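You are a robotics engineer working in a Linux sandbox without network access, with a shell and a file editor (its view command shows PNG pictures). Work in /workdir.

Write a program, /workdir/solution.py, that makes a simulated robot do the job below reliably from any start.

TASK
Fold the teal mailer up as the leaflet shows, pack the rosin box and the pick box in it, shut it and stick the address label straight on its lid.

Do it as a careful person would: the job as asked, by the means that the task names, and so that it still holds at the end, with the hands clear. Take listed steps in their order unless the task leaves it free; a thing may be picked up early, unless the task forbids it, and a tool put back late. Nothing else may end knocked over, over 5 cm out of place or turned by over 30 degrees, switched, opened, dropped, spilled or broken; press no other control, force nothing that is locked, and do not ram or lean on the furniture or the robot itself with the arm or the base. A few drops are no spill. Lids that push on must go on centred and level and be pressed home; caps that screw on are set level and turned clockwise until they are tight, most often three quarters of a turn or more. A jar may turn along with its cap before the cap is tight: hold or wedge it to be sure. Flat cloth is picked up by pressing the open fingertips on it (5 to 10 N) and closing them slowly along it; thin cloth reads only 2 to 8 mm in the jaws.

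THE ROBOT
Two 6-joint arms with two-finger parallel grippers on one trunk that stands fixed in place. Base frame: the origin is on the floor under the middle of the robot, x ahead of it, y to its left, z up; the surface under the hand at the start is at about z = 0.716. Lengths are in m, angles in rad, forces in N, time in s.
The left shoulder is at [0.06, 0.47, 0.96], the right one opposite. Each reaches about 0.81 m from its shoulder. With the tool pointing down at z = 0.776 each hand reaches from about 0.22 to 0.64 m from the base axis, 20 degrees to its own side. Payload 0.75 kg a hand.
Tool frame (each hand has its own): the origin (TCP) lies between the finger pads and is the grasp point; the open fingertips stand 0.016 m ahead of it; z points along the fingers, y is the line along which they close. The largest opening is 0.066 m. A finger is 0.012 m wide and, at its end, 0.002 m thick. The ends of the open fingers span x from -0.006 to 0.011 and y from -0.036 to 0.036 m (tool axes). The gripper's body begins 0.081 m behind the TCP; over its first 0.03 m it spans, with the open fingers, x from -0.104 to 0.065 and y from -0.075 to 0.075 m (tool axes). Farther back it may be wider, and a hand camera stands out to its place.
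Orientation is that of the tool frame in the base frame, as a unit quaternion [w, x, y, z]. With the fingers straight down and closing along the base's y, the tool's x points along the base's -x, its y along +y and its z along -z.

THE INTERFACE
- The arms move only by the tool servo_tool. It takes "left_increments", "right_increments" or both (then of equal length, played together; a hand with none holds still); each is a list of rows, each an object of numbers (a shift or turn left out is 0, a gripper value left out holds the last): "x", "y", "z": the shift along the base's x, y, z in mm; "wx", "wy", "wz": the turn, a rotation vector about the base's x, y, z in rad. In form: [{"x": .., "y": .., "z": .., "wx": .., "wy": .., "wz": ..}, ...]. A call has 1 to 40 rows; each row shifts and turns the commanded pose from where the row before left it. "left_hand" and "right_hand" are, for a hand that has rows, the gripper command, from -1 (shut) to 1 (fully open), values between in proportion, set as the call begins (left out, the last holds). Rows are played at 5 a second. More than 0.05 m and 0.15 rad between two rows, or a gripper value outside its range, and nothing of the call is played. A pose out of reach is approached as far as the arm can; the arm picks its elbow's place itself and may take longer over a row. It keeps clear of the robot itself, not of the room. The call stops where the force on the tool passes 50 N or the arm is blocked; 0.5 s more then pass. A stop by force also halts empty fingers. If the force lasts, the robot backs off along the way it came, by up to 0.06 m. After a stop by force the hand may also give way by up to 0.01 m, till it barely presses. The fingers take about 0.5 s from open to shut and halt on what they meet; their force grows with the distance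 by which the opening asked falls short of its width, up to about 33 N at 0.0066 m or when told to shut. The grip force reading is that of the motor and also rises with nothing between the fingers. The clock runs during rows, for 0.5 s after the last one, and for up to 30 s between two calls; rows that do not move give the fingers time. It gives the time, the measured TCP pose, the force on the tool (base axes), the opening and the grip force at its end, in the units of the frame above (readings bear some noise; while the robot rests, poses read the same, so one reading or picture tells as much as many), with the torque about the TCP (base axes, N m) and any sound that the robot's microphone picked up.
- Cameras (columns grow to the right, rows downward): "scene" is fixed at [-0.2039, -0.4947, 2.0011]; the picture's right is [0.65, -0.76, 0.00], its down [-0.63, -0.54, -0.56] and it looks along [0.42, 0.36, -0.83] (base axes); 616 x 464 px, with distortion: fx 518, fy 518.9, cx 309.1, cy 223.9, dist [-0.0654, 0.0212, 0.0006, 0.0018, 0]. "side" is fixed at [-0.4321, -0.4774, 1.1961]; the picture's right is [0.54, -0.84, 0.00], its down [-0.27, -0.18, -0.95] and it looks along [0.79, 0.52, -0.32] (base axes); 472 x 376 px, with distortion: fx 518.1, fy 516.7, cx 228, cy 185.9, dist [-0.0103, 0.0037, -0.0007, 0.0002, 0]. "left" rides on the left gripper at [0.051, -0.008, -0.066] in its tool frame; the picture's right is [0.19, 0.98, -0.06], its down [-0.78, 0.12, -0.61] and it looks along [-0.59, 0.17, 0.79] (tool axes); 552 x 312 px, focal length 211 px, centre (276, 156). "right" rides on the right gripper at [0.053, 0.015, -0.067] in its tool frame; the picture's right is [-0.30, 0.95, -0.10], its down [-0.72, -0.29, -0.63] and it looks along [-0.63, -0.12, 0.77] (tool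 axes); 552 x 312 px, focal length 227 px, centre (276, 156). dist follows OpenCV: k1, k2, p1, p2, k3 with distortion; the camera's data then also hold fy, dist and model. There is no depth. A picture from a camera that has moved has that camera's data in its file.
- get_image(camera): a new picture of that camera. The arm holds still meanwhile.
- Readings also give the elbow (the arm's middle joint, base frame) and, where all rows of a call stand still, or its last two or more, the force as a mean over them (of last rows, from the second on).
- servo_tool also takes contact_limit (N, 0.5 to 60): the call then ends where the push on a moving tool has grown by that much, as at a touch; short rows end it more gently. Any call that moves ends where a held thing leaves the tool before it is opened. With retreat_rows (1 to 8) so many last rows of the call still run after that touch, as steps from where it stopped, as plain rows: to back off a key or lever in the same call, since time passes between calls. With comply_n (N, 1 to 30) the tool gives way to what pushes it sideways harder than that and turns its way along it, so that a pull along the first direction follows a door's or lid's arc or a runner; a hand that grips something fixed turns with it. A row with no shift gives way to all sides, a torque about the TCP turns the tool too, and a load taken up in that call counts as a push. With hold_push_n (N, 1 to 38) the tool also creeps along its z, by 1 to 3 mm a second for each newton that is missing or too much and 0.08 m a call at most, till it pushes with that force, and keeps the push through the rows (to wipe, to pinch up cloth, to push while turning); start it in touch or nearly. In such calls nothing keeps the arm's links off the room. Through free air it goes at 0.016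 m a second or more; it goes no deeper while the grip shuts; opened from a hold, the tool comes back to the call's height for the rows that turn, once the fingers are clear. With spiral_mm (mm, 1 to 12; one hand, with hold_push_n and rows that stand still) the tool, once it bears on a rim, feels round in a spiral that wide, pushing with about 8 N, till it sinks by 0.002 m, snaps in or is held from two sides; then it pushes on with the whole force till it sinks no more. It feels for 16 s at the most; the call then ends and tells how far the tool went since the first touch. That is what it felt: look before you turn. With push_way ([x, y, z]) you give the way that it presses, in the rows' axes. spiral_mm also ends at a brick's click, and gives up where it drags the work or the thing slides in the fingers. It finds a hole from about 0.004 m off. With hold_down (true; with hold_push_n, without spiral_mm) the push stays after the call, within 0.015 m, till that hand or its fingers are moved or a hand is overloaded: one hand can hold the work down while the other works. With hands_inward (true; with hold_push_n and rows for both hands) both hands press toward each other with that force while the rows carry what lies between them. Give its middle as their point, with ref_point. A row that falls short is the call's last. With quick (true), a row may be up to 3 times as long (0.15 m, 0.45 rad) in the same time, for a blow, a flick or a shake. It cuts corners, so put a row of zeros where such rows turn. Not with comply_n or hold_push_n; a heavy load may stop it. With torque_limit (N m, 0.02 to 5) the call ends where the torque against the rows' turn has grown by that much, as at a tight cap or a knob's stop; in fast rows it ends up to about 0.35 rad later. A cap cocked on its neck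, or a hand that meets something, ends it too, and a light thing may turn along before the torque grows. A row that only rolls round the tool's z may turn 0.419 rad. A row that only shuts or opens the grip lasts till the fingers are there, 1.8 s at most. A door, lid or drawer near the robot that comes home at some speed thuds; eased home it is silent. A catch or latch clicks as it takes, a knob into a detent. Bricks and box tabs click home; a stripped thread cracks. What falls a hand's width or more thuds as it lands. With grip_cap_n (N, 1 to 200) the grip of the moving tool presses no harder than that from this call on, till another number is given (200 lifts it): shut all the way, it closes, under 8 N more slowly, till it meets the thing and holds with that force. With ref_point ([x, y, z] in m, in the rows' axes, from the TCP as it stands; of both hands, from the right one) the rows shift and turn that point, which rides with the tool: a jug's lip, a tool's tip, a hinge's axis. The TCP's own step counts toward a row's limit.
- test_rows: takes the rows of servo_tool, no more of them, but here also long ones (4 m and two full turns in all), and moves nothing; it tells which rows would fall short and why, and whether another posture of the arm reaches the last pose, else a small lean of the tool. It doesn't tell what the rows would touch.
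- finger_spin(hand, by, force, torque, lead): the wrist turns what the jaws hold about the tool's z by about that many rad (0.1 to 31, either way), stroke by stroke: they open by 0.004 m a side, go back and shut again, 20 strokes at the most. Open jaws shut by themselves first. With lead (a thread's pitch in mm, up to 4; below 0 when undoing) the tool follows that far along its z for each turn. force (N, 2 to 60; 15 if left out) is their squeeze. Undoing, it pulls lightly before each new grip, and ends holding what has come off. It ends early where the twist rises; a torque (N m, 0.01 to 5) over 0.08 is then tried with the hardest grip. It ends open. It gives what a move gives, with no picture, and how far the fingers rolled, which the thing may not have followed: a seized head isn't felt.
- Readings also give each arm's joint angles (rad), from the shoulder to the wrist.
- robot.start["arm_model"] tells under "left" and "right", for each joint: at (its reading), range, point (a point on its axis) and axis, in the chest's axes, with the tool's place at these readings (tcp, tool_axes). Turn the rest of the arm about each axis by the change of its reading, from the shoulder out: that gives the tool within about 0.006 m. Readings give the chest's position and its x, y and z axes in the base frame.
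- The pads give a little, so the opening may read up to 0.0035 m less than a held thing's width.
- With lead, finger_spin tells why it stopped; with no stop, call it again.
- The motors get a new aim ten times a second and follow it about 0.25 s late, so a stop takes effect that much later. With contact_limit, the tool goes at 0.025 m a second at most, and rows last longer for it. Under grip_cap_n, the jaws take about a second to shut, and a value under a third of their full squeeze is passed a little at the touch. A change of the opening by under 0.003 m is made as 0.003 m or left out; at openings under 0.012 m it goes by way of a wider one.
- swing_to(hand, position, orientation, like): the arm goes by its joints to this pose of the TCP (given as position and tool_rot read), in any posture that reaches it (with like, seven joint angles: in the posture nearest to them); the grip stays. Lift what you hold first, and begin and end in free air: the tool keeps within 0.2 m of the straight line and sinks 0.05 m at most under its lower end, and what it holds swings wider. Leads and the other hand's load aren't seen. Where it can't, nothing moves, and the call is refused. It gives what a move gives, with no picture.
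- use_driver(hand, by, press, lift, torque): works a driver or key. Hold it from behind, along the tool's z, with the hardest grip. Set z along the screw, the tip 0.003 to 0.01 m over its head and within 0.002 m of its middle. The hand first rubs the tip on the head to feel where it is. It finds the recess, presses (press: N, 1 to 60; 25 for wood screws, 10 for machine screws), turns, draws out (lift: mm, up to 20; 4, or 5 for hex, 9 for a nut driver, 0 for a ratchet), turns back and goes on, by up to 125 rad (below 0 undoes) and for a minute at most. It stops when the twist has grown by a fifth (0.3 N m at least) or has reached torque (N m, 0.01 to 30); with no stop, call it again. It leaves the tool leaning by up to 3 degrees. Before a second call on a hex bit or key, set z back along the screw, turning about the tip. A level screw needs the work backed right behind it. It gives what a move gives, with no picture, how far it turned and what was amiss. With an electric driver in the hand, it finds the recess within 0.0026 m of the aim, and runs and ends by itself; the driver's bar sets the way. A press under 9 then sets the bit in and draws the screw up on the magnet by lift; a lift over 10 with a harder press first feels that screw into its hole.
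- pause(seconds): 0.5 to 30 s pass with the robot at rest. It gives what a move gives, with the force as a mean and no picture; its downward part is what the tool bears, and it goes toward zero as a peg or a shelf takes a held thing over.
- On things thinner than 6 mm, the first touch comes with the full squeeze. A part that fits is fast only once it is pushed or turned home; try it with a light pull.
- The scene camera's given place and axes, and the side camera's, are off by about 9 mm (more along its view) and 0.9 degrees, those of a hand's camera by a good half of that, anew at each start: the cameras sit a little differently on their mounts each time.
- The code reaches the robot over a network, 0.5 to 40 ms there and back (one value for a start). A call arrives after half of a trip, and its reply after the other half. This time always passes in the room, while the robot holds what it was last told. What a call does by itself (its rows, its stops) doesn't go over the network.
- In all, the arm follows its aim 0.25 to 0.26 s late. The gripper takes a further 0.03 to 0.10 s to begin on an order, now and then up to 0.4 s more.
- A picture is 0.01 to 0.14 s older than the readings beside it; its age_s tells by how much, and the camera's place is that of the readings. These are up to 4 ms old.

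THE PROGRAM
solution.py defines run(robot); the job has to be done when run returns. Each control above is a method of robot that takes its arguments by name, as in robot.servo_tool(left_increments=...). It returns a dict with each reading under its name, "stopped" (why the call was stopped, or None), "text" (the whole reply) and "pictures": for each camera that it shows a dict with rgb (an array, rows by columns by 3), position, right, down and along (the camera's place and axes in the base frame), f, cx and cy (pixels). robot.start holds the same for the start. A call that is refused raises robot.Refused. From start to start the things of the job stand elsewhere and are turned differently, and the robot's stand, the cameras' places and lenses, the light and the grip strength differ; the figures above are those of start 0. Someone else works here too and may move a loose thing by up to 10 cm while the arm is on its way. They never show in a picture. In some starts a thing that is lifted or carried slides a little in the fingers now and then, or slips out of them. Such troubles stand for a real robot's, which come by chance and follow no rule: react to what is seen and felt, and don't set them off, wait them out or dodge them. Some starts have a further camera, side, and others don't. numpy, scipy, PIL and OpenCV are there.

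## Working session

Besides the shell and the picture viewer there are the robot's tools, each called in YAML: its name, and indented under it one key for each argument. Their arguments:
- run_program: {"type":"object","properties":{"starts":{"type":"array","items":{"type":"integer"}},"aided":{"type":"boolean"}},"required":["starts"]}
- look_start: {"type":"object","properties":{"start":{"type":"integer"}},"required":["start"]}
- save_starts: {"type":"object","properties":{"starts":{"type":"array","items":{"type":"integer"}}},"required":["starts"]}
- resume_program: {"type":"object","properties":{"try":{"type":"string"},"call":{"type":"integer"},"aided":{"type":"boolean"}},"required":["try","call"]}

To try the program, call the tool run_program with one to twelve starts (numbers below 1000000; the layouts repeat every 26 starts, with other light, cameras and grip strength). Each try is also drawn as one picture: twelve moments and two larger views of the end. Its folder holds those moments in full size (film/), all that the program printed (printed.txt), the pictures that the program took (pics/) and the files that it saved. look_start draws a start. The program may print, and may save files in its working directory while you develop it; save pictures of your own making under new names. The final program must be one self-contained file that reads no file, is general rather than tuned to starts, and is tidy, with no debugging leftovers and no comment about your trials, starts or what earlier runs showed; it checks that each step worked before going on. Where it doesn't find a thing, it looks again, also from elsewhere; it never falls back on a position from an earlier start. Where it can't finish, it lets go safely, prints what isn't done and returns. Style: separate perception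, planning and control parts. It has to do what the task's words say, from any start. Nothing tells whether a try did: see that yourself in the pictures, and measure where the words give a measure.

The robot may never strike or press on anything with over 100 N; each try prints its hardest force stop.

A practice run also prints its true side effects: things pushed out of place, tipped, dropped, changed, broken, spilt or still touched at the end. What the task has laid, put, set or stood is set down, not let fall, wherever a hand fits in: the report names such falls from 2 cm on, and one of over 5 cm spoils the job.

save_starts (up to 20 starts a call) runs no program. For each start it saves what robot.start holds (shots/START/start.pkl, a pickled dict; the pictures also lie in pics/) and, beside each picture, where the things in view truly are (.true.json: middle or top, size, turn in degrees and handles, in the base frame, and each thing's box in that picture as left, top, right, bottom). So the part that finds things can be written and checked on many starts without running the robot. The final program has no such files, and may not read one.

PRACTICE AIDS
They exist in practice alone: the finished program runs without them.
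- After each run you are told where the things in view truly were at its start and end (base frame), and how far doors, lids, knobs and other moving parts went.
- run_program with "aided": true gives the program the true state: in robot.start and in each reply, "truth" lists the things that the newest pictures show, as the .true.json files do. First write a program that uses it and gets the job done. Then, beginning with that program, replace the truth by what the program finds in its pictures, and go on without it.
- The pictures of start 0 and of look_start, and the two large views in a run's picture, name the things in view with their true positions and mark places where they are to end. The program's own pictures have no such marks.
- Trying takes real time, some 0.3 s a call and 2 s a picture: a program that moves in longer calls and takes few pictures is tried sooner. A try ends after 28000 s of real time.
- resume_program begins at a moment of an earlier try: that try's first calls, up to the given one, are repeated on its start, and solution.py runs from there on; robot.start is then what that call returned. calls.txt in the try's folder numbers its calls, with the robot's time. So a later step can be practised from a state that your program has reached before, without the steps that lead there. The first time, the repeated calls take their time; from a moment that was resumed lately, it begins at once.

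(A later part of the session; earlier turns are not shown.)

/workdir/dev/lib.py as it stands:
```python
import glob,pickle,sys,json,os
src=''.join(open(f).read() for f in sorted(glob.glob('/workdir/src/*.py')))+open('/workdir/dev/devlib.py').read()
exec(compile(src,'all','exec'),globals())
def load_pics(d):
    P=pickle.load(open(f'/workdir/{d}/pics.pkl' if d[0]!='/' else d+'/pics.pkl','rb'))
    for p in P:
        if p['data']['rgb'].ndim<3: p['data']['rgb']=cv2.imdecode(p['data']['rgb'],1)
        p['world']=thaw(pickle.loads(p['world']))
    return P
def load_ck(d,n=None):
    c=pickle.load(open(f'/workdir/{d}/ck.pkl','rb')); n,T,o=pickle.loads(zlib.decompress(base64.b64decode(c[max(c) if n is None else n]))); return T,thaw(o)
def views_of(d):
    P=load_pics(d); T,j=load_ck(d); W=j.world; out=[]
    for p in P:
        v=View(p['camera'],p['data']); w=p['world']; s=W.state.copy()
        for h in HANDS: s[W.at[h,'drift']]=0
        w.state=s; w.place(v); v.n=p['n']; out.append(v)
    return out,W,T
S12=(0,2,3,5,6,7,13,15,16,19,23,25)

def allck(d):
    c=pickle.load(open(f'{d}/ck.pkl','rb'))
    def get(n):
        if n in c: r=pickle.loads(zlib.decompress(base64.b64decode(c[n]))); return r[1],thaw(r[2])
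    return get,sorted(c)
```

```bash
cd /workdir && sed -n '520,600p' src/f_skills.py && cat src/g_job.py
```

```text
    def __init__(self, world):
        super().__init__(copy.deepcopy(world), None)
        self.tracks = {hand: [(PARKED.pose(hand), FULL_OPENING)] for hand in HANDS}

    def sweep(self, step, hand):
        card = card_points(self.world.creases)
        step.work(self, hand)
        self.expect(step.creases)
        return Sweep(self.tracks, card)

    def go(self, hand, *places, opening=None, **_):
        track, to_mailer = self.tracks[hand], self.world.mailer.inverse()
        track += [(to_mailer * pose, track[-1][1] if opening is None else opening * MM) for pose in self.poses(hand, places)]

    fly = settle = go

    def point(self, hand, place):
        return [place.values[axis] for axis in "xyz"]

    def grip(self, hand, opening, **_):
        return 60

    def clicks(self):
        return 0

    def take_box(self, hand, name):
        self.carried[hand] = None, 60

    def take_label(self, hand):
        return Place(18, -35, 0, twist=90, swing=18)

    def see_label(self, hand):
        return self.world.mailer * LABEL_SEAT

    def skip(self, *_):
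        pass

    wait = survey = check = see_packed = skip


def rehearse(world, steps):
    """For each of the steps in turn, its sweep for each hand that may do it."""
    sweeps = []
    for step in steps:
        tries = {hand: Rehearsal(world) for hand in step.hands}
        sweeps.append({hand: tries[hand].sweep(step, hand) for hand in step.hands})
        world = tries[step.hands[0]].world
    return sweeps


# ======================================================================================
# The job
# ======================================================================================

ASIDE = Place(300, -85, 260)
CALIBRATION = (Place(40, 50, 170, fore=-5, twist=90), Place(30, -10, 130, out=15, twist=63), Place(10, 40, 110),
               Place(115, 10, 70, out=25), Place(120, -50, 75, fore=-10, twist=-59), Place(100, -40, 60, out=10),
               Place(110, 60, 65, out=30, twist=90), Place(120, 0, 90, out=-5, twist=121),
               Place(100, -20, 200, out=10, fore=12, twist=100))
OVERLOOK = (Place(200, -45, 210), Place(350, -45, 210), Place(500, -65, 210))
TRIES = 5

# What shows that a step worked: the degrees at which its creases usually rest and by how much they may fall short,
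# the number of tabs that have clicked home by then, and the box that is in the mailer.
Step = namedtuple("Step", "words work hands creases short clicks box", defaults=({}, 0, 0, None))


class Job(Handling):
    def __init__(self, robot):
        world = World(robot.start)
        super().__init__(world, Arms(robot, world))
        self.done = 0

    def agenda(self):
        """The steps that are still to do, in the leaflet's order."""
        things = self.bench.things if self.bench else {}
        takers = {name: [plan_box_grip(self.room, name, things[name])[1]] if name in things else HANDS for name in BOXES}
        labeller = [plan_label_grip(self.room, things["feeder"] * LABEL_ON_FEEDER)[0]] if "feeder" in things else HANDS
        return [
            Step("raise the back wall", Folding.raise_back_wall, HANDS, {"back": 41}, 16),
            Step("fold the back wall", Folding.fold_back_wall, HANDS, {"back": 90}, 11),
            Step("fold the front wall", Folding.fold_front_wall, HANDS, {"front": 89}, 14),
            *[Step(f"fold the {side} ears in", Folding.fold_ears, [side], {f"{side} front ear": 94, f"{side} back ear": 94}, 35)
              for side in HANDS],
            *[Step(f"roll the {side} side wall in", Folding.fold_side, [side],
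                   {f"{side} {part}": 90 for part in ("outer", "top", "inner")}, 20, clicks) for side, clicks in zip(HANDS, (2, 4))],
            *[Step(f"pack the {name}", partial(Handling.pack, name=name), takers[name], box=name) for name in BOX_SEATS],
            Step("fold the tuck flap", Folding.fold_tuck, HANDS, {"tuck": 87}, 22),
            *[Step(f"fold the lid's {side} wing", Folding.fold_wing, [side], {f"{side} wing": 94}, 16) for side in HANDS[::-1]],
            Step("shut the lid", Folding.shut_lid, HANDS, {"lid": 91}, 7),
            Step("lay the label on the lid", Handling.lay_label, labeller),
            Step("press the label down", Handling.press_label, [OTHER[labeller[0]]]),
        ][self.done:]

    # ---- looking -----------------------------------------------------------------------

    def ahead(self, x=0.385, y=0.0):
        """The hands in the frame that a mailer lying square in front of the robot would have."""
        return self.at(Pose([x, y, self.world.mailer.p[2]]).turned(-np.pi / 2))

    def tour(self, hand, hands, places):
        """A picture from each of the places that the hand can reach."""
        for place in places:
            try:
                hands.fly(hand, place, opening=66)
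            except Trouble:
                continue
            yield self.arms.look(hand)
        self.ahead().fly(hand, ASIDE)

    def calibrate(self):
        """Learn the errors of arms and cameras from views of the flat blank. Gives the widest of these views."""
        world, arms = self.world, self.arms
        arms.move({hand: self.ahead().poses(hand, [ASIDE]) for hand in HANDS}, free=True)
        views = [arms.look(camera) for camera in (*world.fixed, *HANDS)]
        score, pose = locate_blank(world, views)
        self.check(score > 0.5, "the mailer is not in sight")
        world.assume_mailer(pose, 12 * MM, 0.05)
        wide = {view.camera: view for view in views}
        for camera in world.fixed:
            world.see_mailer(wide[camera])
        over = self.ahead(*np.clip(pose([0, 0.03, 0])[:2], (0.32, -0.08), (0.37, 0.06)))
        for hand in HANDS:
            for count, view in enumerate(self.tour(hand, over, CALIBRATION)):
                if count < 2:
                    world.see_fingers(view)
                good, sought = world.see_mailer(view, 0.45)
                if good < 0.45 * sought:
                    self.survey(hand)
                wide[hand] = view
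        return list(wide.values())

    def look_around(self, earlier=()):
        """Find the things on the table from above."""
        bench = self.bench
        views = [view for hand in HANDS for view in self.tour(hand, self.ahead(), OVERLOOK)]
        views += [self.arms.look(camera) for camera in self.world.fixed]
        bench.map_table([*views, *earlier])
        if earlier:
            bench.find_stand()
            bench.find_wall()
        bench.find_feeder(views)
        for name in self.loose_boxes():
            bench.find_box(name, views)

    def loose_boxes(self):
        return [step.box for step in self.agenda() if step.box]

    def prepare(self):
        views = self.calibrate()
        self.bench = Bench(self.world, views)
        self.look_around(views)

    # ---- making room -------------------------------------------------------------------

    def park(self):
        for hand in HANDS:
            options = [(hand, [PARKED.moved(x=x, y=y)]) for x, y in ((0, 0), (-40, -40), (40, 0), (0, 50), (-70, -70))]
            self.fly(hand, *roomiest(self.room, options, 66, [self.world.mailer])[1], opening=66)

    def clear_boxes(self, busy):
        """Carry the boxes out of the work area. Returns whether any lay in it."""
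        things = self.bench.things
        grips = {name: plan_box_grip(self.room, name, things[name]) for name in self.loose_boxes()
                 if name in things and busy.query(things[name].p[:2])[0] < np.hypot(*BOXES[name][:2]) / 2 + 0.025}
        for name in sorted(grips, key=lambda name: -grips[name][0]):
            hand = grips[name][1]
            self.take_box(hand, name)
            spot = plan_parking(self.room, self.bench, busy, name, hand, things[name]) or things[name]
            self.move_box(hand, spot)
            things[name] = spot
        return bool(grips)

    def make_room(self, steps):
        """Clear the boxes away and slide the mailer until the first of the steps has room. Gives the hand for it."""
        sweeps = rehearse(self.world, steps)
        for _ in range(5):
            plan = plan_stations(self.room, sweeps)
            station, hand = plan[0]
            if (station or not steps[0].box) and self.clear_boxes(work_area(self.world, plan, sweeps)) and not station:
                self.park()
            if not station:
                break
            for goal in plan_slide(self.room, station):
                if all(map(self.stands, HANDS)):
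                    self.carry(goal)
                else:
                    self.drag(goal)
                self.park()
                self.survey(*HANDS)
        return hand

    # ---- doing the steps ---------------------------------------------------------------

    def back_off(self):
        """Set down what is held, let go, and draw the hands out the way that they point; a hand that holds the mailer goes last."""
        for hand, (frame, width) in list(self.carried.items()):
            with suppress(Trouble):
                if abs(self.grip(hand, 0) - width) < 5:
                    self.arms.move({hand: self.world.tip(hand).shifted(40 * MM * EZ)}, carrying=True)
                    self.move_box(hand, frame)
        self.carried.clear()
        for hand in sorted(HANDS, key=lambda hand: np.linalg.norm(self.arms.push[hand])):
            tip = self.world.tip(hand)
            clear = tip.shifted(10 * MM * EZ - 75 * MM * tip.R[:, 2])
            with suppress(Trouble):
                self.arms.move({hand: [tip, tip.shifted(4 * MM * EZ), clear]}, speed=0.06,
                               grip={hand: self.world.opening[hand] + 22 * MM}, grip_cap_n=200)
            with suppress(Trouble):
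                self.ahead().fly(hand, ASIDE, opening=66)

    def inspect(self, step):
        """Look whether the step has had its effect."""
        self.expect(step.creases, 4)
        views = self.survey(*HANDS, guesses=[{name: share * angle for name, angle in step.creases.items()}
                                             for share in (0.05, 0.55) if step.creases])
        for name in self.loose_boxes():
            if name != step.box:
                self.bench.follow_box(name, views)
        for name, angle in step.creases.items():
            self.check(self.angle(name) > angle - step.short, f"the {name} crease is at {self.angle(name):.0f} degrees")
        self.check(self.clicks() >= step.clicks, "a tab has not clicked into its slot")
        self.check(not step.box or self.bench.packed(step.box), f"the {step.box} is not in the mailer")

    def recover(self, step):
        """Get clear and take stock after some trouble. Returns whether the step has had its effect anyway."""
        self.back_off()
        with suppress(Trouble):
            self.survey(*HANDS, guesses=[step.creases])
        try:
            self.look_around()
            self.park()
            self.inspect(step)
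        except Trouble:
            return False
        return bool(step.creases or step.box)

    def do_next_step(self):
        for tries_left in reversed(range(TRIES)):
            steps = self.agenda()
            try:
                steps[0].work(self, self.make_room(steps))
                self.inspect(steps[0])
                break
            except Trouble as trouble:
                if not tries_left:
                    raise
                print(f"Trying again to {steps[0].words}: {trouble}.")
                if self.recover(steps[0]):
                    break
        self.done += 1

    def work(self):
        self.prepare()
        while self.agenda():
            self.do_next_step()


def run(robot):
    job = Job(robot)
    try:
        job.work()
        print("Done: the mailer is folded, packed, shut and labelled.")
    except (Trouble, robot.Refused) as trouble:
        job.back_off()
        print(f"Stopped: {trouble}. Not done: {', '.join(step.words for step in job.agenda())}.")
```

```bash
cd /workdir && sed -n '1,330p' src/c_perception.py
```

```text
# ======================================================================================
# Perception
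# ======================================================================================

class View:
    """One picture with its lens."""

    def __init__(self, camera, data):
        self.camera = camera
        self.rgb = cv2.GaussianBlur(np.asarray(data["rgb"], np.float32), (0, 0), 0.7)
        self.focal = np.array([data["f"], data.get("fy", data["f"])], float)
        self.centre = np.array([data["cx"], data["cy"]], float)
        if "dist" in data:
            lens = np.array([[self.focal[0], 0, self.centre[0]], [0, self.focal[1], self.centre[1]], [0, 0, 1]])
            self.rgb = cv2.undistort(self.rgb, lens, np.asarray(data["dist"], float))
        u, _, vt = np.linalg.svd(np.c_[data["right"], data["down"], data["along"]])
        self.stated = Pose(data["position"], u @ vt)
        self.pose = self.stated
        self.size = np.array(self.rgb.shape[1::-1])

    def project(self, points):
        local = (points - self.pose.p) @ self.pose.R
        return self.centre + self.focal * local[..., :2] / np.maximum(local[..., 2:], 1e-3)

    def rays(self, pixels):
        flat = (np.asarray(pixels, float) - self.centre) / self.focal
        return np.concatenate([flat, np.ones_like(flat[..., :1])], axis=-1) @ self.pose.R.T

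    def on_level(self, pixels, height):
        rays = self.rays(pixels)
        return self.pose.p + rays * (height - self.pose.p[2]) / np.minimum(rays[..., 2:], -1e-3)

    def shows(self, points, margin=4):
        pixels = self.project(points)
        ahead = (points - self.pose.p) @ self.pose.R[:, 2] > 0.02
        return ahead & np.all((pixels > margin) & (pixels < self.size - 1 - margin), axis=-1)

    def across(self, points, tangents, outwards):
        """Pixels of edge points, the edges' outward normals there, and pixels per metre along these."""
        pixels = self.project(points)
        along = unit(self.project(points + 1e-4 * tangents) - pixels)
        normals = np.c_[along[:, 1], -along[:, 0]]
        normals *= np.where(np.sum((self.project(points + 1e-4 * outwards) - pixels) * normals, 1) < 0, -1, 1)[:, None]
        slopes = np.stack([np.sum((self.project(points + 1e-5 * e) - pixels) * normals, 1) / 1e-5
                           for e in (EX, EY, EZ)], axis=1)
        return pixels, normals, slopes

    def silhouette(self, outlines):
        """A mask, at half the picture's size, of these convex outlines."""
        mask = np.zeros(self.rgb[::2, ::2].shape[:2], np.uint8)
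        for corners in outlines:
            depth = (corners - self.pose.p) @ self.pose.R[:, 2] - 0.01
            if depth.min() < 0:
                after, beyond = np.roll(corners, -1, axis=0), np.roll(depth, -1)
                cuts = corners + (after - corners) * (depth / (depth - beyond + 1e-12))[:, None]
                corners = np.vstack([corners[depth > 0], cuts[depth * beyond < 0]])
            if len(corners):
                cv2.fillConvexPoly(mask, cv2.convexHull((8 * self.project(corners)).astype(np.int32)), 1, shift=4)
        return mask

    @staticmethod
    def sample(image, pixels):
        return map_coordinates(image, [pixels[..., 1], pixels[..., 0]], order=1, mode="nearest")

    @cached_property
    def brightness(self):
        return self.rgb.max(axis=2)

    @cached_property
    def teal_excess(self):
        return self.rgb @ np.float32([-1, 0.65, 0.35])

    @cached_property
    def tealness(self):
        return self.teal_excess / (self.teal_excess + 2 * self.rgb[..., 0] + 30)

    @cached_property
    def teal_votes(self):
        """1 where the card shows, -1 where the table or the like does, 0 where the dark robot may hide either."""
        return (self.tealness > 0.12).astype(np.float32) - ((self.tealness < -0.03) & (self.brightness > 80))

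    @cached_property
    def chroma(self):
        return -np.diff(np.log(self.rgb + 4), axis=2)


def find_steps(view, pixels, normals, reach, signal, inside, outside):
    """Along each normal, the offset at which the signal drops from an inside to an outside pixel."""
    offsets = np.arange(-np.ceil(reach.max()) - 3, np.ceil(reach.max()) + 3.1, 0.5)
    lines = pixels[:, None] + offsets[None, :, None] * normals[:, None]
    drop = -gaussian_filter1d(view.sample(signal, lines), 1.5, axis=1, order=1)
    fits = np.roll(view.sample(inside.astype(np.float32), lines) > 0.5, 6, axis=1)
    fits &= np.roll(view.sample(outside.astype(np.float32), lines) > 0.5, -6, axis=1)
    fits &= (np.abs(offsets) <= reach[:, None]) & np.all((lines > 2) & (lines < view.size - 3), axis=2)
    fits &= (drop >= np.roll(drop, 1, axis=1)) & (drop >= np.roll(drop, -1, axis=1)) & (drop > 0.5)
    best = (drop * fits * np.exp(-(offsets / reach[:, None]) ** 2)).argmax(axis=1).clip(1, len(offsets) - 2)
    rows = np.arange(len(pixels))
    before, peak, after = drop[rows, best - 1], drop[rows, best], drop[rows, best + 1]
    refined = offsets[best] + 0.25 * np.clip((before - after) / (before - 2 * peak + after - 1e-9), -2, 2)
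    return refined, fits[rows, best]


def panel_edges(spacing=4 * MM):
    """Samples of the panels' edges: panel index, point, tangent and outward direction."""
    rows = []
    for index, panel in enumerate(PANELS.values()):
        for a, b in zip(panel.outline, np.roll(panel.outline, -1, axis=0)):
            length, tangent = np.linalg.norm(b - a), unit(b - a)
            rows += [(index, a + along * tangent, tangent, cross(tangent, EZ))
                     for along in np.arange(2.5 * MM, length - 2 * MM, spacing)]
    return tuple(np.array(column) for column in zip(*rows))


EDGES = panel_edges()


def card_points(creases):
    poses = panel_poses(Pose(), creases)
    return np.vstack([poses[name](EDGES[1][EDGES[0] == index]) for index, name in enumerate(PANELS)])


def card_hits(poses, origin, targets):
    """For rays from origin through the targets: how far (target = 1) each meets card, else infinity."""
    nearest = np.full(len(targets), np.inf)
    for name, panel in PANELS.items():
        to_flat = poses[name].inverse()
        start = to_flat(origin)
        rays = to_flat(targets) - start
        reach = -start[2] / np.where(np.abs(rays[:, 2]) < 1e-9, 1e-9, rays[:, 2])
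        hits = start[:2] + reach[:, None] * rays[:, :2]
        corners = panel.outline[:, :2]
        sides = np.roll(corners, -1, axis=0) - corners
        relative = hits[:, None] - corners
        inside = np.all(sides[:, 0] * relative[..., 1] - sides[:, 1] * relative[..., 0] >= 0, axis=1)
        nearest = np.where(inside & (reach > 0), np.minimum(nearest, reach), nearest)
    return nearest


class World:
    """A Kalman filter over the arms' and cameras' errors and the mailer's pose and creases.

    Its frame is near the base frame, with the table level.
    """

    DRIFT = np.array([2, 2, 3, 4, 4, 4]) * 1e-3

    def __init__(self, start):
        self.fixed = sorted(set(start["pictures"]) - set(HANDS))
        self.arms = {hand: Kinematics(start, hand) for hand in HANDS}
        self.joints = {hand: self.arms[hand].read(start) for hand in HANDS}
        self.travel = {hand: np.zeros(6) for hand in HANDS}
        self.opening = {hand: start[hand + "_width"] for hand in HANDS}
        self.mounts = {hand: self.arms[hand].forward(self.joints[hand]).inverse()
                       * View(hand, start["pictures"][hand]).stated for hand in HANDS}
        spreads = {"mailer": [0.1, 0.1, 8 * MM, 1e-4, 1e-4, 1.0], "creases": [1e-3] * len(CREASES)}
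        for camera in ("scene", "side"):
            spreads[camera] = [7 * MM] * 3 + [0.01] * 3
        for hand in HANDS:
            spreads[hand, "offset"] = [0.015, 0.02, 0.02, 0.03, 0.03, 0.03]
            spreads[hand, "drift"] = self.DRIFT
            spreads[hand, "backlash"] = [0.002] * 6
            spreads[hand, "flex"] = [1e-6, 1e-3, 3e-3, 0.015, 0.015, 0.03]
            spreads[hand, "base"] = [4 * MM] * 3 + [0.008] * 3
            spreads[hand, "mount"] = [4.5 * MM] * 3 + [0.006] * 3
        ends = np.cumsum([len(spread) for spread in spreads.values()])
        self.at = {key: np.arange(end - len(spreads[key]), end) for key, end in zip(spreads, ends)}
        self.at.update({name: self.at["creases"][[i]] for i, name in enumerate(CREASES)})
        self.state = np.zeros(ends[-1])
        self.cov = np.diag(np.concatenate(list(spreads.values())) ** 2)
        self.state[self.at["mailer"][2]] = 0.72
        for hand in HANDS:
            self.state[self.at[hand, "backlash"]] = 0.0015

    def __getitem__(self, key):
        return self.state[self.at[key]]

    # ---- what the state says -----------------------------------------------------------

    @property
    def mailer(self):
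        x = self["mailer"]
        return Pose(x[:3], rotation([x[3], x[4], 0]) @ rotation(EZ * x[5]))

    @property
    def table(self):
        return self["mailer"][2] - CARD / 2

    @property
    def creases(self):
        return dict(zip(CREASES, self["creases"]))

    def base(self, hand):
        error = self[hand, "base"]
        return Pose.about(self.arms[hand].points[0], error[3:], 1).shifted(error[:3])

    def joint_error(self, hand, q, travel):
        """True less read joint angles; travel is -1..1 by the way that each joint last went."""
        return (self[hand, "offset"] + self[hand, "drift"] - self[hand, "backlash"] * travel
                + self[hand, "flex"] * self.arms[hand].gravity(q))

    def true_joints(self, hand):
        return self.joints[hand] + self.joint_error(hand, self.joints[hand], self.travel[hand])

    def tool(self, hand):
        return self.base(hand) * self.arms[hand].forward(self.true_joints(hand))

    def tip(self, hand):
        return self.tool(hand) * TIP

    def mount(self, hand):
        return self.mounts[hand].nudged(self[hand, "mount"])

    def place(self, view):
        """Give the view its best pose; returns how that pose moves with the state."""
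        camera = view.camera
        motion = np.zeros((6, len(self.state)))
        if camera not in HANDS:
            view.pose = view.stated.nudged(self[camera])
            motion[:, self.at[camera]] = np.eye(6)
            return motion
        arm, tool = self.arms[camera], self.tool(camera)
        view.pose = tool * self.mount(camera)
        J = arm.jacobian(self.true_joints(camera), view.pose.p)
        by_base = np.eye(6)
        by_base[:3, 3:] = cross(np.eye(3), view.pose.p - arm.points[0]).T
        for part, block in (("offset", J), ("drift", J), ("backlash", -J * self.travel[camera]),
                            ("flex", J * arm.gravity(self.joints[camera])), ("base", by_base),
                            ("mount", np.kron(np.eye(2), tool.R))):
            motion[:, self.at[camera, part]] = block
        return motion

    # ---- what changes it ---------------------------------------------------------------

    def follow(self, reading):
        """Take in the readings after a move."""
        for hand in HANDS:
            q = self.arms[hand].read(reading)
            moved = q - self.joints[hand]
            self.joints[hand] = q
            self.opening[hand] = reading[hand + "_width"]
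            self.travel[hand] = np.clip(self.travel[hand] + moved / 0.005, -1, 1)
            kept = np.exp(-np.linalg.norm(moved) / 1.0)
            index = self.at[hand, "drift"]
            self.state[index] *= kept
            self.cov[index] *= kept
            self.cov[:, index] *= kept
            self.cov[index, index] += (1 - kept ** 2) * self.DRIFT ** 2

    def assume(self, index, values, spreads):
        self.state[index] = values
        self.cov[index] = 0
        self.cov[:, index] = 0
        self.cov[index, index] = np.square(spreads)

    def assume_mailer(self, pose, shift, turn):
        self.assume(self.at["mailer"][[0, 1, 5]], [pose.p[0], pose.p[1], pose.yaw], [shift, shift, turn])

    def loosen_mailer(self, shift, turn):
        index = self.at["mailer"][[0, 1, 5]]
        self.cov[index, index] += np.square([shift, shift, turn])

    def assume_creases(self, degrees, spread_degrees):
        for name, angle in degrees.items():
            self.assume(self.at[name], angle * DEG, spread_degrees * DEG)

    def _fit(self, measure, rounds=(1, 0.7, 0.5, 0.3, 0.15, 0.07, 0, 0)):
        """Iterated robust update. measure(reach_of) gives residuals in pixels, their slopes by the
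        state and the number of edge points looked for. Returns how many fit, and that number."""
        prior, information = self.state.copy(), np.linalg.inv(self.cov)
        for share in rounds:
            def reach_of(slopes):
                spread = np.sqrt(np.sum((slopes @ self.cov) * slopes, axis=1))
                return np.maximum(share * np.minimum(2.5 * spread, 45), 3.0)

            residuals, slopes, sought = measure(reach_of)
            if len(residuals) < 10:
                self.state = prior
                return 0, sought
            scale, step = reach_of(slopes) / 4, np.zeros_like(prior)
            for widen in (4, 2, 1, 1):
                weights = 1 / (1 + ((residuals - slopes @ step) / (widen * scale)) ** 2) / (1 + scale) ** 2
                total = information + (slopes.T * weights) @ slopes
                step = np.linalg.solve(total, (slopes.T * weights) @ residuals + information @ (prior - self.state))
            self.state = self.state + step
        self.cov = np.linalg.inv(total)
        self.cov = (self.cov + self.cov.T) / 2
        return int(np.sum(np.abs(residuals - slopes @ step) < 1.2)), sought

    def _update(self, measure, least_share):
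        before = self.state.copy(), self.cov.copy()
        good, sought = self._fit(measure)
        if good < least_share * sought:
            self.state, self.cov = before
        return good, sought

    def see_fingers(self, view):
        """Fit a hand camera's seat to the outline of that hand's open fingers."""
        hand = view.camera
        points, tangents, outwards = finger_outline(self.opening[hand])
        brightness = view.brightness

        def measure(reach_of):
            view.pose = self.mount(hand)
            pixels, normals, by_point = view.across(points, tangents, outwards)
            slopes = np.zeros((len(points), len(self.state)))
            slopes[:, self.at[hand, "mount"]] = -np.c_[by_point, cross(points - view.pose.p, by_point)]
            offsets, found = find_steps(view, pixels, normals, reach_of(slopes), -brightness,
                                        brightness < 75, brightness > 80)
            return offsets[found], slopes[found], len(points)

        return self._update(measure, 0.6)

    def search_mailer(self, views):
        """Move the mailer and its unsure creases to where its silhouette covers the teal best.

        Returns how much of that silhouette is teal where the robot does not hide it.
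        """
        spreads = np.sqrt(np.diag(self.cov))
        unsure = [i for i in self.at["creases"] if spreads[i] > 5 * DEG]
        index = np.r_[self.at["mailer"][[0, 1, 5]], unsure].astype(int)
        scale, expected = np.r_[0.03, 0.03, 0.15, spreads[unsure]], self.state[index]
        votes = [view.teal_votes[::2, ::2] / (np.sum(view.teal_votes > 0) / 4 + 500) for view in views]
        for view in views:
            self.place(view)

        def covered(offsets):
            self.state[index] = expected + offsets * scale
            self.state[unsure] = self.state[unsure].clip(-45 * DEG, 105 * DEG)
            poses = panel_poses(self.mailer, self.creases)
            outlines = [poses[name](panel.outline) for name, panel in PANELS.items()]
```

```bash
cd /workdir && cat dev/b.sh dev/sum.sh dev/l.sh dev/common.py dev/s0.sh; ls runs | tail -12
```

```text
#!/bin/bash
# b.sh "python statements using j" [run dir, call] : build solution.py for the robot
cd /workdir; (cat src/*.py dev/devlib.py dev/common.py; echo "def main(robot):"; echo "    j=begin(robot); $1") > solution.py
if [ -n "$3" ]; then python3 -c "
import pickle;c=pickle.load(open('$2/ck.pkl','rb'))
assert $3 in c,sorted(c)
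print('\nSTATE=%r'%c[$3])" >> solution.py; elif [ -n "$2" ]; then echo "STATE='$(tail -1 $2)'" >> solution.py; fi; python3 -m py_compile solution.py
#!/bin/bash
# sum.sh [run number] : troubles and end state of each try of a batch
cd /workdir; R=${1:-$(ls runs | tail -1 | cut -c1-3)}
for d in runs/${R}_*; do echo "== $d $(grep -c '^# [0-9]* \(drag\|carry\)' $d/log.txt) slides; last $(grep '^#' $d/log.txt | tail -1)"; grep -E "TROUBLE|WRONG|EXC|passed its limit|blocked|out of reach" $d/log.txt | grep -v "swing tour\|inspect recover" | sed 's/|.*stopped in/ stopped in/; s/(the readings.*//' | cut -c1-140 | head -${HEAD:-8}; done
#!/bin/bash
# l.sh dir first last : log lines of these calls
D=$1; [ -d "$D" ] || D=/workdir/runs/$1
awk -v a=$2 -v b=$3 '{ if ($1 ~ /^[0-9]+$/) n=$1; else if ($1=="#") n=$2; if (n>=a && n<=b) print }' $D/log.txt | grep -v "pause \[''\]\|pause \[\]" | sed 's/(the readings are from.*//' | cut -c1-${CUT:-170}
def sync(w,spread=1): w.assume_creases({n:SPY.T['teal mailer '+t]['now'] for n,t in TN.items() if 'teal mailer '+t in SPY.T},spread)
def now(n): return SPY.T['teal mailer '+TN[n]]['now']
def pp(p): return f"{iv(p.p[:2]*1e3)}/{p.yaw/DEG:.0f}" if p else '-'
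def traced(cls,name,show=None):
    f=getattr(cls,name)
    def g(self,*a,**k):
        if not isinstance(self,Rehearsal): SPY.p('#',SPY.n,name,*[pp(x) if isinstance(x,Pose) else x for x in (*a,*k.values()) if isinstance(x,(str,Pose))]); autock(self.arms)
        return f(self,*a,**k)
    g.__name__=name; setattr(cls,name,g)
def steps(j,last=99):
    while j.agenda() and j.done<last: j.do_next_step()
def begin(robot,quick=True):
    global plan_stations
    for n in 'raise_back_wall fold_back_wall fold_front_wall fold_ears fold_side lock_side fold_tuck fold_wing shut_lid'.split(): traced(Folding,n)
    for n in 'drag carry take_box put_box pack lay_label press_label'.split(): traced(Handling,n)
    for n in 'look_around recover'.split(): traced(Job,n)
    ps,note,init=plan_stations,Bench.note,Trouble.__init__
    def plan_stations(*a):
        r=ps(*a)
        if r[0][0]: SPY.p('  plan',*[h[0].upper()+(pp(s) if s else '') for s,h in r])
        return r
    def _note(self,name,found,least):
        t=SPY.T.get({'feeder':'address label'}.get(name,name)); p=found[1]*LABEL_ON_FEEDER if name=='feeder' else found[1]
        if least!=.35 or found[0]>.28 and t and np.linalg.norm((p.p-t['centre'])[:2])>.015: SPY.p('  note',name,f'{found[0]:.2f}',pp(p),*([f"err {iv((p.p-t['centre'])*1e3)}/{wrap(p.yaw/DEG-t['yaw'],90):.0f}"] if t else []))
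        return note(self,name,found,least)
    survey=Hands.survey
    def _survey(self,*h,**k):
        r=survey(self,*h,**k)
        if 'teal mailer' in SPY.T:
            bad={n:now(n) for n,t in TN.items() if 'teal mailer '+t in SPY.T and abs(now(n)-self.angle(n))>(25 if n[-3:] in('ear','top','ner') else 8)}
            if bad: SPY.p('  WRONG',*[f'{SHORT[n]} {self.angle(n):.0f} is {v:.0f}' for n,v in bad.items()])
        else: SPY.p('  est',pp(self.world.mailer),*[f'{SHORT[n]}={self.angle(n):.0f}' for n in TN if abs(self.angle(n))>3])
        return r
    def _init(self,*a):
        init(self,*a); SPY.p('TROUBLE',SPY.n,*a,'<',*[f.name for f in traceback.extract_stack()[::-1] if f.name not in 'g _init check move _move go fly settle reach'.split()][:2])
    Bench.note,Hands.survey,Trouble.__init__=_note,_survey,_init
    j=restore() if 'STATE' in globals() else Job(robot)
    SPY.job=j; SPY.world=j.world; return j
def ft(j,h):
    w=j.world; t=w.mailer.inverse()*w.tip(h); o=w.opening[h]/2; SPY.p('   tips',(t([[0,-o,0],[0,o,0]])*1e3).round(1).tolist(),'ff',j.arms.reading[h+'_finger_force'])
#!/bin/bash
# s0.sh start "python statements using j" outname [sim options] : my stand-in, the start's own layout
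cd /workdir; export OMP_NUM_THREADS=1 OPENBLAS_NUM_THREADS=1; S=$1; C="$2"; O=/tmp/$3; shift 3
(cat src/*.py dev/devlib.py dev/common.py; echo "def main(robot):"; echo "    j=begin(robot,False); $C") > $O.py
python3 dev/sim.py $S src=$O.py out=$O err=1 "$@" ; cut -c1-${CUT:-200} $O/log.txt | tail -${TAIL:-200}
058_start13
058_start2
058_start20
058_start3
058_start6
058_start9
059_start13
059_start2
059_start23
059_start3
059_start6
059_start7
```

```bash
cd /workdir && sed -n '330,420p' src/c_perception.py; HEAD=12 dev/sum.sh 059
```

```text
            outlines = [poses[name](panel.outline) for name, panel in PANELS.items()]
            return np.concatenate([vote[view.silhouette(outlines) > 0] for view, vote in zip(views, votes)])

        def worth(offsets):
            return covered(offsets).sum() - 0.004 * np.log1p(offsets ** 2).sum()

        shifts = np.linspace(-4, 4, 7)
        best = max((np.r_[x, y, np.zeros(len(index) - 2)] for x in shifts for y in shifts), key=worth)
        for steps in ((0.5, 1, 2, 3, 4), (0.5, 1, 2), (0.25, 0.5, 1, 2, 3), (0.15, 0.4), (0.08, 0.25), (0.05, 0.15)):
            for way in np.eye(len(index)):
                best = max((best + step * way for step in np.r_[0, steps, np.negative(steps)]), key=worth)
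        inside = covered(best)
        self.assume(index, self.state[index], np.r_[7 * MM, 7 * MM, 0.04, np.full(len(unsure), 4.9 * DEG)])
        return inside[inside > 0].sum() / (np.abs(inside).sum() + 1e-9)

    def see_mailer(self, view, least_share=0.3):
        """Fit everything to the mailer's outline against what lies behind it."""
        owners, flat_points, flat_tangents, flat_outwards = EDGES
        signal, tealness = view.teal_excess, view.tealness
        inside, outside = tealness > 0.1, (tealness < 0) & (view.brightness > 70)

        def measure(reach_of):
            camera_motion = self.place(view)
            poses = panel_poses(self.mailer, self.creases)
            turns = np.array([poses[name].R for name in PANELS])[owners]
            points = np.einsum("nij,nj->ni", turns, flat_points) + np.array([poses[name].p for name in PANELS])[owners]
            tangents, outwards = (np.einsum("nij,nj->ni", turns, v) for v in (flat_tangents, flat_outwards))
            sight = unit(view.pose.p - points)
            facing = np.sum(sight * turns[:, :, 2], axis=1)
            points = points + turns[:, :, 2] * (np.sign(facing) * CARD / 2)[:, None]
            pixels, normals, by_point = view.across(points, tangents, outwards)
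            keep = view.shows(points) & (np.abs(facing) > 0.15)
            for beyond in (5, 1.8 * MM * np.linalg.norm(by_point, axis=1, keepdims=True)):
                keep &= np.isinf(card_hits(poses, view.pose.p, view.pose.p + view.rays(pixels + beyond * normals)))
            keep &= view.sample(view.brightness, pixels) > 50
            if not keep.any():
                return [], [], 1
            points, by_point = points[keep], by_point[keep]
            slopes = -np.c_[by_point, cross(points - view.pose.p, by_point)] @ camera_motion
            slopes[:, self.at["mailer"]] = np.c_[by_point, cross(points - self.mailer.p, by_point)]
            for index, name in enumerate(PANELS):
                mine = owners[keep] == index
                while name != "floor" and mine.any():
                    panel = PANELS[name]
                    swing = cross(poses[name].R @ panel.axis, points[mine] - poses[name](panel.pivot))
                    slopes[mine, self.at[name][0]] = np.sum(swing * by_point[mine], axis=1)
                    name = panel.parent
            offsets, found = find_steps(view, pixels[keep], normals[keep], reach_of(slopes), signal, inside, outside)
            view.matches = pixels[keep], normals[keep], offsets, found, owners[keep]
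            return offsets[found], slopes[found], len(points)

        result = self._update(measure, least_share)
        self.place(view)
        return result

    def find_mailer(self, views, guesses):
        """Fit the mailer as it is believed to be or, if that does clearly better, with one of the guesses at its creases.

        Returns whether it looks like the pictures then.
        """
        before, trials = (self.state, self.cov), []
        for guess in ({}, *guesses):
            self.state, self.cov = copy.deepcopy(before)
            self.assume_creases(guess, 12)
            teal = self.search_mailer(views)
            good, sought = np.sum([self.see_mailer(view) for view in views], axis=0)
            trials.append(((0.95 if guess else 1) * good - sought / 3, teal > 0.7, self.state, self.cov))
        _, alike, self.state, self.cov = max(trials, key=lambda trial: trial[0])
        for view in views:
            self.place(view)
        return alike


class Chart:
    """A grid of cells in the x-y plane of a pose, onto which pictures are laid."""

    def __init__(self, pose, reach, cell):
        self.cell = cell
        self.xs, self.ys = (np.arange(-round(r / cell), round(r / cell) + 1) * cell for r in reach)
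        self.points = pose(np.stack(np.meshgrid(self.xs, self.ys, 0), axis=-1)[:, :, 0])

    @staticmethod
    def level(height):
        return Chart(Pose([0.45, 0, height]), (0.5, 0.76), 4 * MM)

    def lay(self, view, image):
        return view.sample(image.astype(np.float32), view.project(self.points)) * view.shows(self.points)

    def match(self, layers, yaws):
        """The best score and pose of a pattern; each layer pairs evidence with weighted outlines."""
        half = int(max(np.abs(outline).max() for _, parts in layers for outline, _ in parts) * 1.42 / self.cell)
== runs/059_start13 5 slides; last # 511 fold_side right
324 L -71,-13,68  stopped in row 3 (left hand): the force on the tool passed its limit at 57 N 
TROUBLE 325 a move was cut short < hold roll_side
373 L -72,-13,68  stopped in row 3 (left hand): the force on the tool passed its limit at 58 N 
TROUBLE 374 a move was cut short < hold roll_side
421 L -71,-12,68  stopped in row 3 (left hand): the force on the tool passed its limit at 58 N 
TROUBLE 422 a move was cut short < hold roll_side
480 L -72,-13,68  stopped in row 3 (left hand): the force on the tool passed its limit at 58 N 
TROUBLE 481 a move was cut short < hold roll_side
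531 L -72,-13,68  stopped in row 3 (left hand): the force on the tool passed its limit at 59 N 
TROUBLE 532 a move was cut short < hold roll_side
EXC Trouble('a move was cut short') work>do_next_step>g>fold_side>roll_side>hold>go>_move>move
== runs/059_start2 4 slides; last # 548 fold_front_wall right
TROUBLE 157 the back crease is at 0 degrees < inspect do_next_step
TROUBLE 197 the finger missed the flap's edge < pinch_up raise_back_wall
TROUBLE 237 the finger missed the flap's edge < pinch_up raise_back_wall
  WRONG front 14 is 0
  WRONG front 13 is 0
  WRONG front 15 is 0
TROUBLE 368 the front crease is at 15 degrees < inspect do_next_step
  WRONG front 15 is 0
  WRONG front 15 is 0
  WRONG front 15 is 0
  WRONG front 15 is 0
TROUBLE 419 the front crease is at 15 degrees < inspect do_next_step
== runs/059_start23 4 slides; last # 544 drag 415,20/-90
TROUBLE 61 the pick box is not where it was < take_box clear_boxes
358 L -71,-13,67  stopped in row 3 (left hand): the force on the tool passed its limit at 55 N 
TROUBLE 359 a move was cut short < hold roll_side
406 L -72,-12,67  stopped in row 3 (left hand): the force on the tool passed its limit at 56 N 
TROUBLE 407 a move was cut short < hold roll_side
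454 L -71,-12,67  stopped in row 3 (left hand): the force on the tool passed its limit at 57 N 
TROUBLE 455 a move was cut short < hold roll_side
513 R 62,16,66 e-150,31,-78  stopped in row 2 (left hand): the force on the tool passed its limit at 57 N 
514 L -68,-13,67  stopped in row 3 (left hand): the force on the tool passed its limit at 51 N 
TROUBLE 514 a move was cut short < roll_side fold_side
  WRONG RT 90 is 58 RI 90 is 32
547 L -71,-12,19 e1,3,7 R 53,-3,65 e-19,12,53  stopped in row 6 (right hand): the force on the tool passed its limit at 55 N 
== runs/059_start3 1 slides; last # 352 fold_front_wall left
  WRONG front 30 is 0
  WRONG front 30 is 0
  WRONG front 30 is 0
  WRONG front 30 is 0
  WRONG front 30 is 0
  WRONG front 29 is 0
TROUBLE 169 the front crease is at 29 degrees < inspect do_next_step
  WRONG front 29 is 0
  WRONG front 29 is 0
  WRONG front 29 is 0
  WRONG front 28 is 0
TROUBLE 220 the front crease is at 28 degrees < inspect do_next_step
== runs/059_start6 9 slides; last # 666 fold_side left
TROUBLE 122 the flap slipped off the finger < pinch_up raise_back_wall
TROUBLE 165 the flap slipped off the finger < pinch_up raise_back_wall
TROUBLE 208 the flap slipped off the finger < pinch_up raise_back_wall
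  WRONG front 8 is 0
  WRONG front 8 is 0
335 R -7,9,38 e-2,-4,13 w43.5  stopped in row 13 (right hand): the force on the tool passed its limit at 53 N 
TROUBLE 336 a move was cut short < fold_front_wall do_next_step
  WRONG front 87 is 79
TROUBLE 477 the pick box is not where it was < take_box clear_boxes
TROUBLE 509 the pick box is not where it was < take_box clear_boxes
TROUBLE 585 the tabs did not click into their slots < lock_side fold_side
  WRONG LO -1 is 51 LT 1 is 42 LI 5 is 68
== runs/059_start7 5 slides; last # 594 fold_side right
149 L -147,-1,6  stopped in row 3 (left hand): the force on the tool passed its limit at 56 N 
TROUBLE 150 a move was cut short < hold fold_back_wall
191 R 72,10,36 e-106,-103,-58  stopped in row 2 (left hand): the force on the tool passed its limit at 55 N 
TROUBLE 192 a move was cut short < fold_back_wall do_next_step
193 R 73,16,38 e-63,9,-46 w21.7  stopped in row 2 (left hand): the force on the tool passed its limit at 63 N 
194 L -146,-1,6  stopped in row 3 (left hand): the force on the tool passed its limit at 55 N 
TROUBLE 194 a move was cut short < back_off recover
  WRONG RBE 9 is -25
383 L -91,-2,28 e4,0,-2  stopped in row 3 (right hand): the force on the tool passed its limit at 54 N 
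TROUBLE 384 a move was cut short < lock_side fold_side
  WRONG LO 0 is 90 LT 0 is 80 LI 7 is 100 LW -18 is 1
431 L -72,-12,67  stopped in row 3 (left hand): the force on the tool passed its limit at 54 N 
```

```bash
cd /workdir && cat dev/devlib.py | head -120; cat dev/tforce.py
```

```text
# ---------------------------------------------------------------- development only
import pickle, base64, zlib, traceback, time
np.set_printoptions(linewidth=200, suppress=True)
TN={'front':'front wall','back':'back wall','lid':'lid','tuck':'tuck flap'}
for _s in HANDS: TN.update({f'{_s} front ear':f'{_s} front ear',f'{_s} back ear':f'{_s} back ear',f'{_s} outer':f'{_s} outer wall',f'{_s} top':f'{_s} wall top',f'{_s} inner':f'{_s} inner wall',f'{_s} wing':f'{_s} lid wing'})
SHORT={n:''.join(w[0] for w in n.split()).upper() if ' ' in n else n for n in TN}
iv=lambda v:','.join(str(int(round(x))) for x in v)
class Spy:
    def __init__(s,robot):
        s.robot=robot; s.start=robot.start; s.Refused=robot.Refused; s.n=0; s.f=open('log.txt','w'); s.T={}; s.world=None; s.pics=[]; s.take(robot.start); s.goal={}; s.old=[]; s.wid={}
    def p(s,*a): print(*a,file=s.f,flush=True)
    def take(s,r):
        for t in r.get('truth') or []: s.T[t['name']]=t
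        s.fresh={t['name'] for t in r.get('truth') or []}
    def state(s):
        m=s.T.get('teal mailer')
        if not m: return ''
        return ' '.join(f"{SHORT[n]}={s.T['teal mailer '+t]['now']:.0f}"+('' if 'teal mailer '+t in s.fresh else '?') for n,t in TN.items() if abs(s.T.get('teal mailer '+t,{}).get('now',0))>0.6)+f" M{','.join(str(round(v*1e3)) for v in m['centre'])}/{m['yaw']:.0f}"+(f"/tilt{m['tilt']}" if m['tilt'] else '')+('' if 'teal mailer' in s.fresh else '?')+''.join(f" {k[0].upper()}{iv(np.array(t['centre'])*1e3)}/{t['yaw']:.0f}"+(f"/t{t['tilt']:.0f}" if t.get('tilt') else '') for k,t in s.T.items() if k in('rosin box','pick box','address label'))
    def servo_tool(s,**kw):
        r=s.robot.servo_tool(**kw); s.n+=1; s.take(r); s.last=kw; s.r=r
        return r
    def after(s):
        r=s.r; w=s.world; o=f'{s.n} '
        for h in HANDS:
            if h+'_increments' in s.last:
                t=w.mailer.inverse()*w.tip(h); o+=f"{h[0].upper()} {iv(t.p*1e3)} "
                e=w.mailer.R.T@(w.tip(h).p-s.goal[h].p)*1e3 if h in s.goal else np.zeros(3); F=w.mailer.R.T@r[h+'_contact_force']
                o+=(f"e{iv(e)} " if np.linalg.norm(e)>2 else '')+(f"F{iv(F)} " if np.linalg.norm(F)>15 else '')+(f"w{r[h+'_width']*1e3:.1f} " if abs(r[h+'_width']-s.wid.get(h,9))>4e-4 else ''); s.wid[h]=r[h+'_width']
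        ex=[l for l in r['text'].split('\n') if not l.startswith(('left_','right_','t:','chest','stops so')) and 'allow' not in l]
        st=s.state().split(); old=getattr(s,'old',[]); s.old=st; s.p(' '.join(o.split()).replace('[ ','[').replace(' ]',']').replace('. ',' ').replace('.]',']'),'|',*[v for v in st if v.rstrip('?') not in [o.rstrip('?') for o in old]],*[e[:130] for e in ex if len(e)>2])
    def get_image(s,camera):
        r=s.robot.get_image(camera=camera); s.n+=1; s.take(r); s.lastpic=r['pictures'][camera]
        if s.world is not None: s.pics.append(dict(n=s.n,camera=camera,data={**r['pictures'][camera],'rgb':cv2.imencode('.png',r['pictures'][camera]['rgb'])[1]},world=pickle.dumps(freeze(s.world)),truth=dict(s.T)))
        return r
    def __getattr__(s,k):
        def f(**kw):
            r=getattr(s.robot,k)(**kw); s.n+=1; s.take(r); s.p(s.n,k,[l for l in r['text'].split('\n') if not l.startswith(('left_','right_','t:','chest'))]); return r
        return f
def freeze(o):
    if isinstance(o,Spy): return ('@spy',)
    if type(o).__name__ in globals() and isinstance(globals()[type(o).__name__],type) and hasattr(o,'__dict__'): return ('@',type(o).__name__,id(o),{k:freeze(v) for k,v in o.__dict__.items()})
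    if isinstance(o,dict): return {k:freeze(v) for k,v in o.items() if k not in('pictures',)}
    if type(o) in(list,tuple): return type(o)(freeze(v) for v in o)
    return o
def thaw(o,spy=None,memo=None):
    memo={} if memo is None else memo
    if isinstance(o,tuple) and len(o) and isinstance(o[0],str) and o[0]=='@spy': return spy
    if isinstance(o,tuple) and len(o) and isinstance(o[0],str) and o[0]=='@':
        if o[2] not in memo:
            c=globals()[o[1]]; x=memo[o[2]]=c.__new__(c); x.__dict__.update({k:thaw(v,spy,memo) for k,v in o[3].items()})
        return memo[o[2]]
    if isinstance(o,dict): return {k:thaw(v,spy,memo) for k,v in o.items()}
    if type(o) in(list,tuple): return type(o)(thaw(v,spy,memo) for v in o)
    return o
def overlay(world,view,raw=None):
    im=np.ascontiguousarray((view.rgb if raw is None else raw)[:,:,::-1]).astype('u1'); im=cv2.resize(im,None,fx=2,fy=2,interpolation=cv2.INTER_CUBIC); world.place(view)
    poses=panel_poses(world.mailer,world.creases)
    for n,pn in PANELS.items():
        P=poses[n](pn.outline)
        for a,b in zip(P,np.roll(P,-1,0)):
            Q=a+np.linspace(0,1,max(2,int(np.linalg.norm(b-a)/0.004)))[:,None]*(b-a)
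            for u in view.project(Q[view.shows(Q,0)]): cv2.circle(im,tuple((u*2+.5).round().astype(int).tolist()),1,(255,255,255),-1)
    if hasattr(view,'matches'):
        for u,n,o,f in zip(*view.matches[:4]): cv2.circle(im,tuple(((u+n*o*f)*2+.5).round().astype(int).tolist()),2,(0,255,0) if f and abs(o)<1.2 else (0,0,255),-1)
    return im[::-1,::-1] if view.camera in HANDS else im
def instrument(spy):
    call,move,see,find=Arms._call,Arms.move,World.see_mailer,World.find_mailer; seen=[]
    def _call(self,**kw):
        r=call(self,**kw); spy.world=self.world; spy.after(); return r
    def _move(self,paths,*a,**kw):
        autock(self)
        spy.goal={h:p if isinstance(p,Pose) else list(p)[-1] for h,p in paths.items()}; return move(self,paths,*a,**kw)
    def tell(self,*a):
        m=spy.T.get('teal mailer'); tr=lambda n:spy.T.get('teal mailer '+TN[n],{}).get('now',0)
        spy.p('  see',*a,*([f"err {iv((self.mailer.p-m['centre'])[:2]*1e3)}/{self.mailer.yaw/DEG-m['yaw']:.1f}",*[f'{SHORT[n]}{v/DEG-tr(n):+.0f}' for n,v in self.creases.items() if abs(v/DEG-tr(n))>(12 if n[-3:] in('ear','top','ner') else 4)]] if m else [pp(self.mailer)]))
    def _see(self,view,*a,**kw):
        r=see(self,view,*a,**kw)
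        if seen: seen.append(r)
        elif view.camera in HANDS: tell(self,view.camera[:2],f'{r[0]}/{r[1]}')
        return r
    def _find(self,views,guesses):
        seen[:]=[0]; r=find(self,views,guesses); t=np.reshape(seen[1:],(-1,len(views),2)).sum(1); seen[:]=[]; tell(self,*[f'{a}/{b}' for a,b in t]); return r
    World.find_mailer=_find
    jp=Arms.joint_path
    def _jp(self,hand,*a,**kw):
        q=jp(self,hand,*a,**kw)
        if q is not None and (q[:,4].min()<.25 or self.world.arms[hand].slack(q)<.06): spy.p('   tight',hand,'j5',q[:,4].min().round(2),'slack',self.world.arms[hand].slack(q).round(2))
        return q
    Arms.joint_path=_jp; grip=Arms.grip
    def _grip(self,*a,**kw): autock(self); return grip(self,*a,**kw)
    Arms._call,Arms.move,World.see_mailer,Arms.grip=_call,_move,_see,_grip
def checkpoint(name,obj):
    open(f'ck_{name}.txt','w').write(f'{SPY.n}\n'+base64.b64encode(zlib.compress(pickle.dumps((SPY.n,SPY.T,freeze(obj))))).decode()); SPY.p('CHECKPOINT',name,SPY.n)
CK={}
def autock(a):
    SPY.a=a; CK[SPY.n]=base64.b64encode(zlib.compress(pickle.dumps((SPY.n,SPY.T,freeze(getattr(SPY,'job',None) if 'job' in SPY.__dict__ else a))),1)).decode()
def restore():
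    SPY.n,T,o=pickle.loads(zlib.decompress(base64.b64decode(STATE))); SPY.T={**T,**SPY.T}; return thaw(o,SPY)
def snap(*cams):
    for c in cams:
        im=SPY.get_image(camera=c)['pictures'][c]['rgb'][:,:,::-1]; cv2.imwrite(f's{SPY.n:03d}_{c}.jpg',im[::-1,::-1] if c in HANDS else im,[1,95])
    SPY.p(SPY.n,'snap',*cams,'|',SPY.state())
def run(robot):
    global SPY
    SPY=Spy(robot); instrument(SPY)
    try: main(SPY)
    except Exception as e:
        tb=traceback.extract_tb(e.__traceback__)[2:]; SPY.p('EXC',repr(e),'>'.join(t.name for t in tb)); SPY.p('  ',*[t.line[:150] for t in tb if t.name not in('go','fly','_move','move','_rows','settle','reach')][-1:])
        t=e.__traceback__
        while t.tb_next: t=t.tb_next
        q=t.tb_frame.f_locals.get('path')
        if isinstance(q,np.ndarray): SPY.p('  q',q.min(0).round(2),q.max(0).round(2))
    finally:
        pickle.dump(SPY.pics,open('pics.pkl','wb'))
        if 'a' in SPY.__dict__: autock(SPY.a)
        pickle.dump(CK,open('ck.pkl','wb'))
exec(open('/workdir/dev/lib.py').read())
R=[]
for d in sys.argv[1:]:
    get,ns=allck(d)
    for n in ns:
        T,j=get(n); w=j.world
        for h in HANDS:
            p=j.arms.push[h]; F=np.array(j.arms.reading[h+'_contact_force'])
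            if np.linalg.norm(F)<30: continue
            s=j.arms.servos[h]; a=w.arms[h]; q=w.joints[h]; J=a.jacobian(q)
            fr=np.linalg.solve(J.T,s.STIFFNESS*(s.lead(q,s.way)-s.lead(q,0)))[:3]
            t=w.mailer.inverse()*w.tip(h); key=(d,h,tuple(t.p.round(2)))
            if key not in [r[0] for r in R]: R.append((key,np.linalg.norm(F),f"{d[-2:]} {n} {h[0]} at {iv(t.p*1e3)} r{np.linalg.norm((w.tip(h).p-a.points[0])[:2]):.2f} read {iv(F)} push {iv(-p[:3])} fr {iv(-fr)}"))
for r in sorted(R,key=lambda r:-r[1])[:int(os.environ.get('N',30))]: print(r[2])
```

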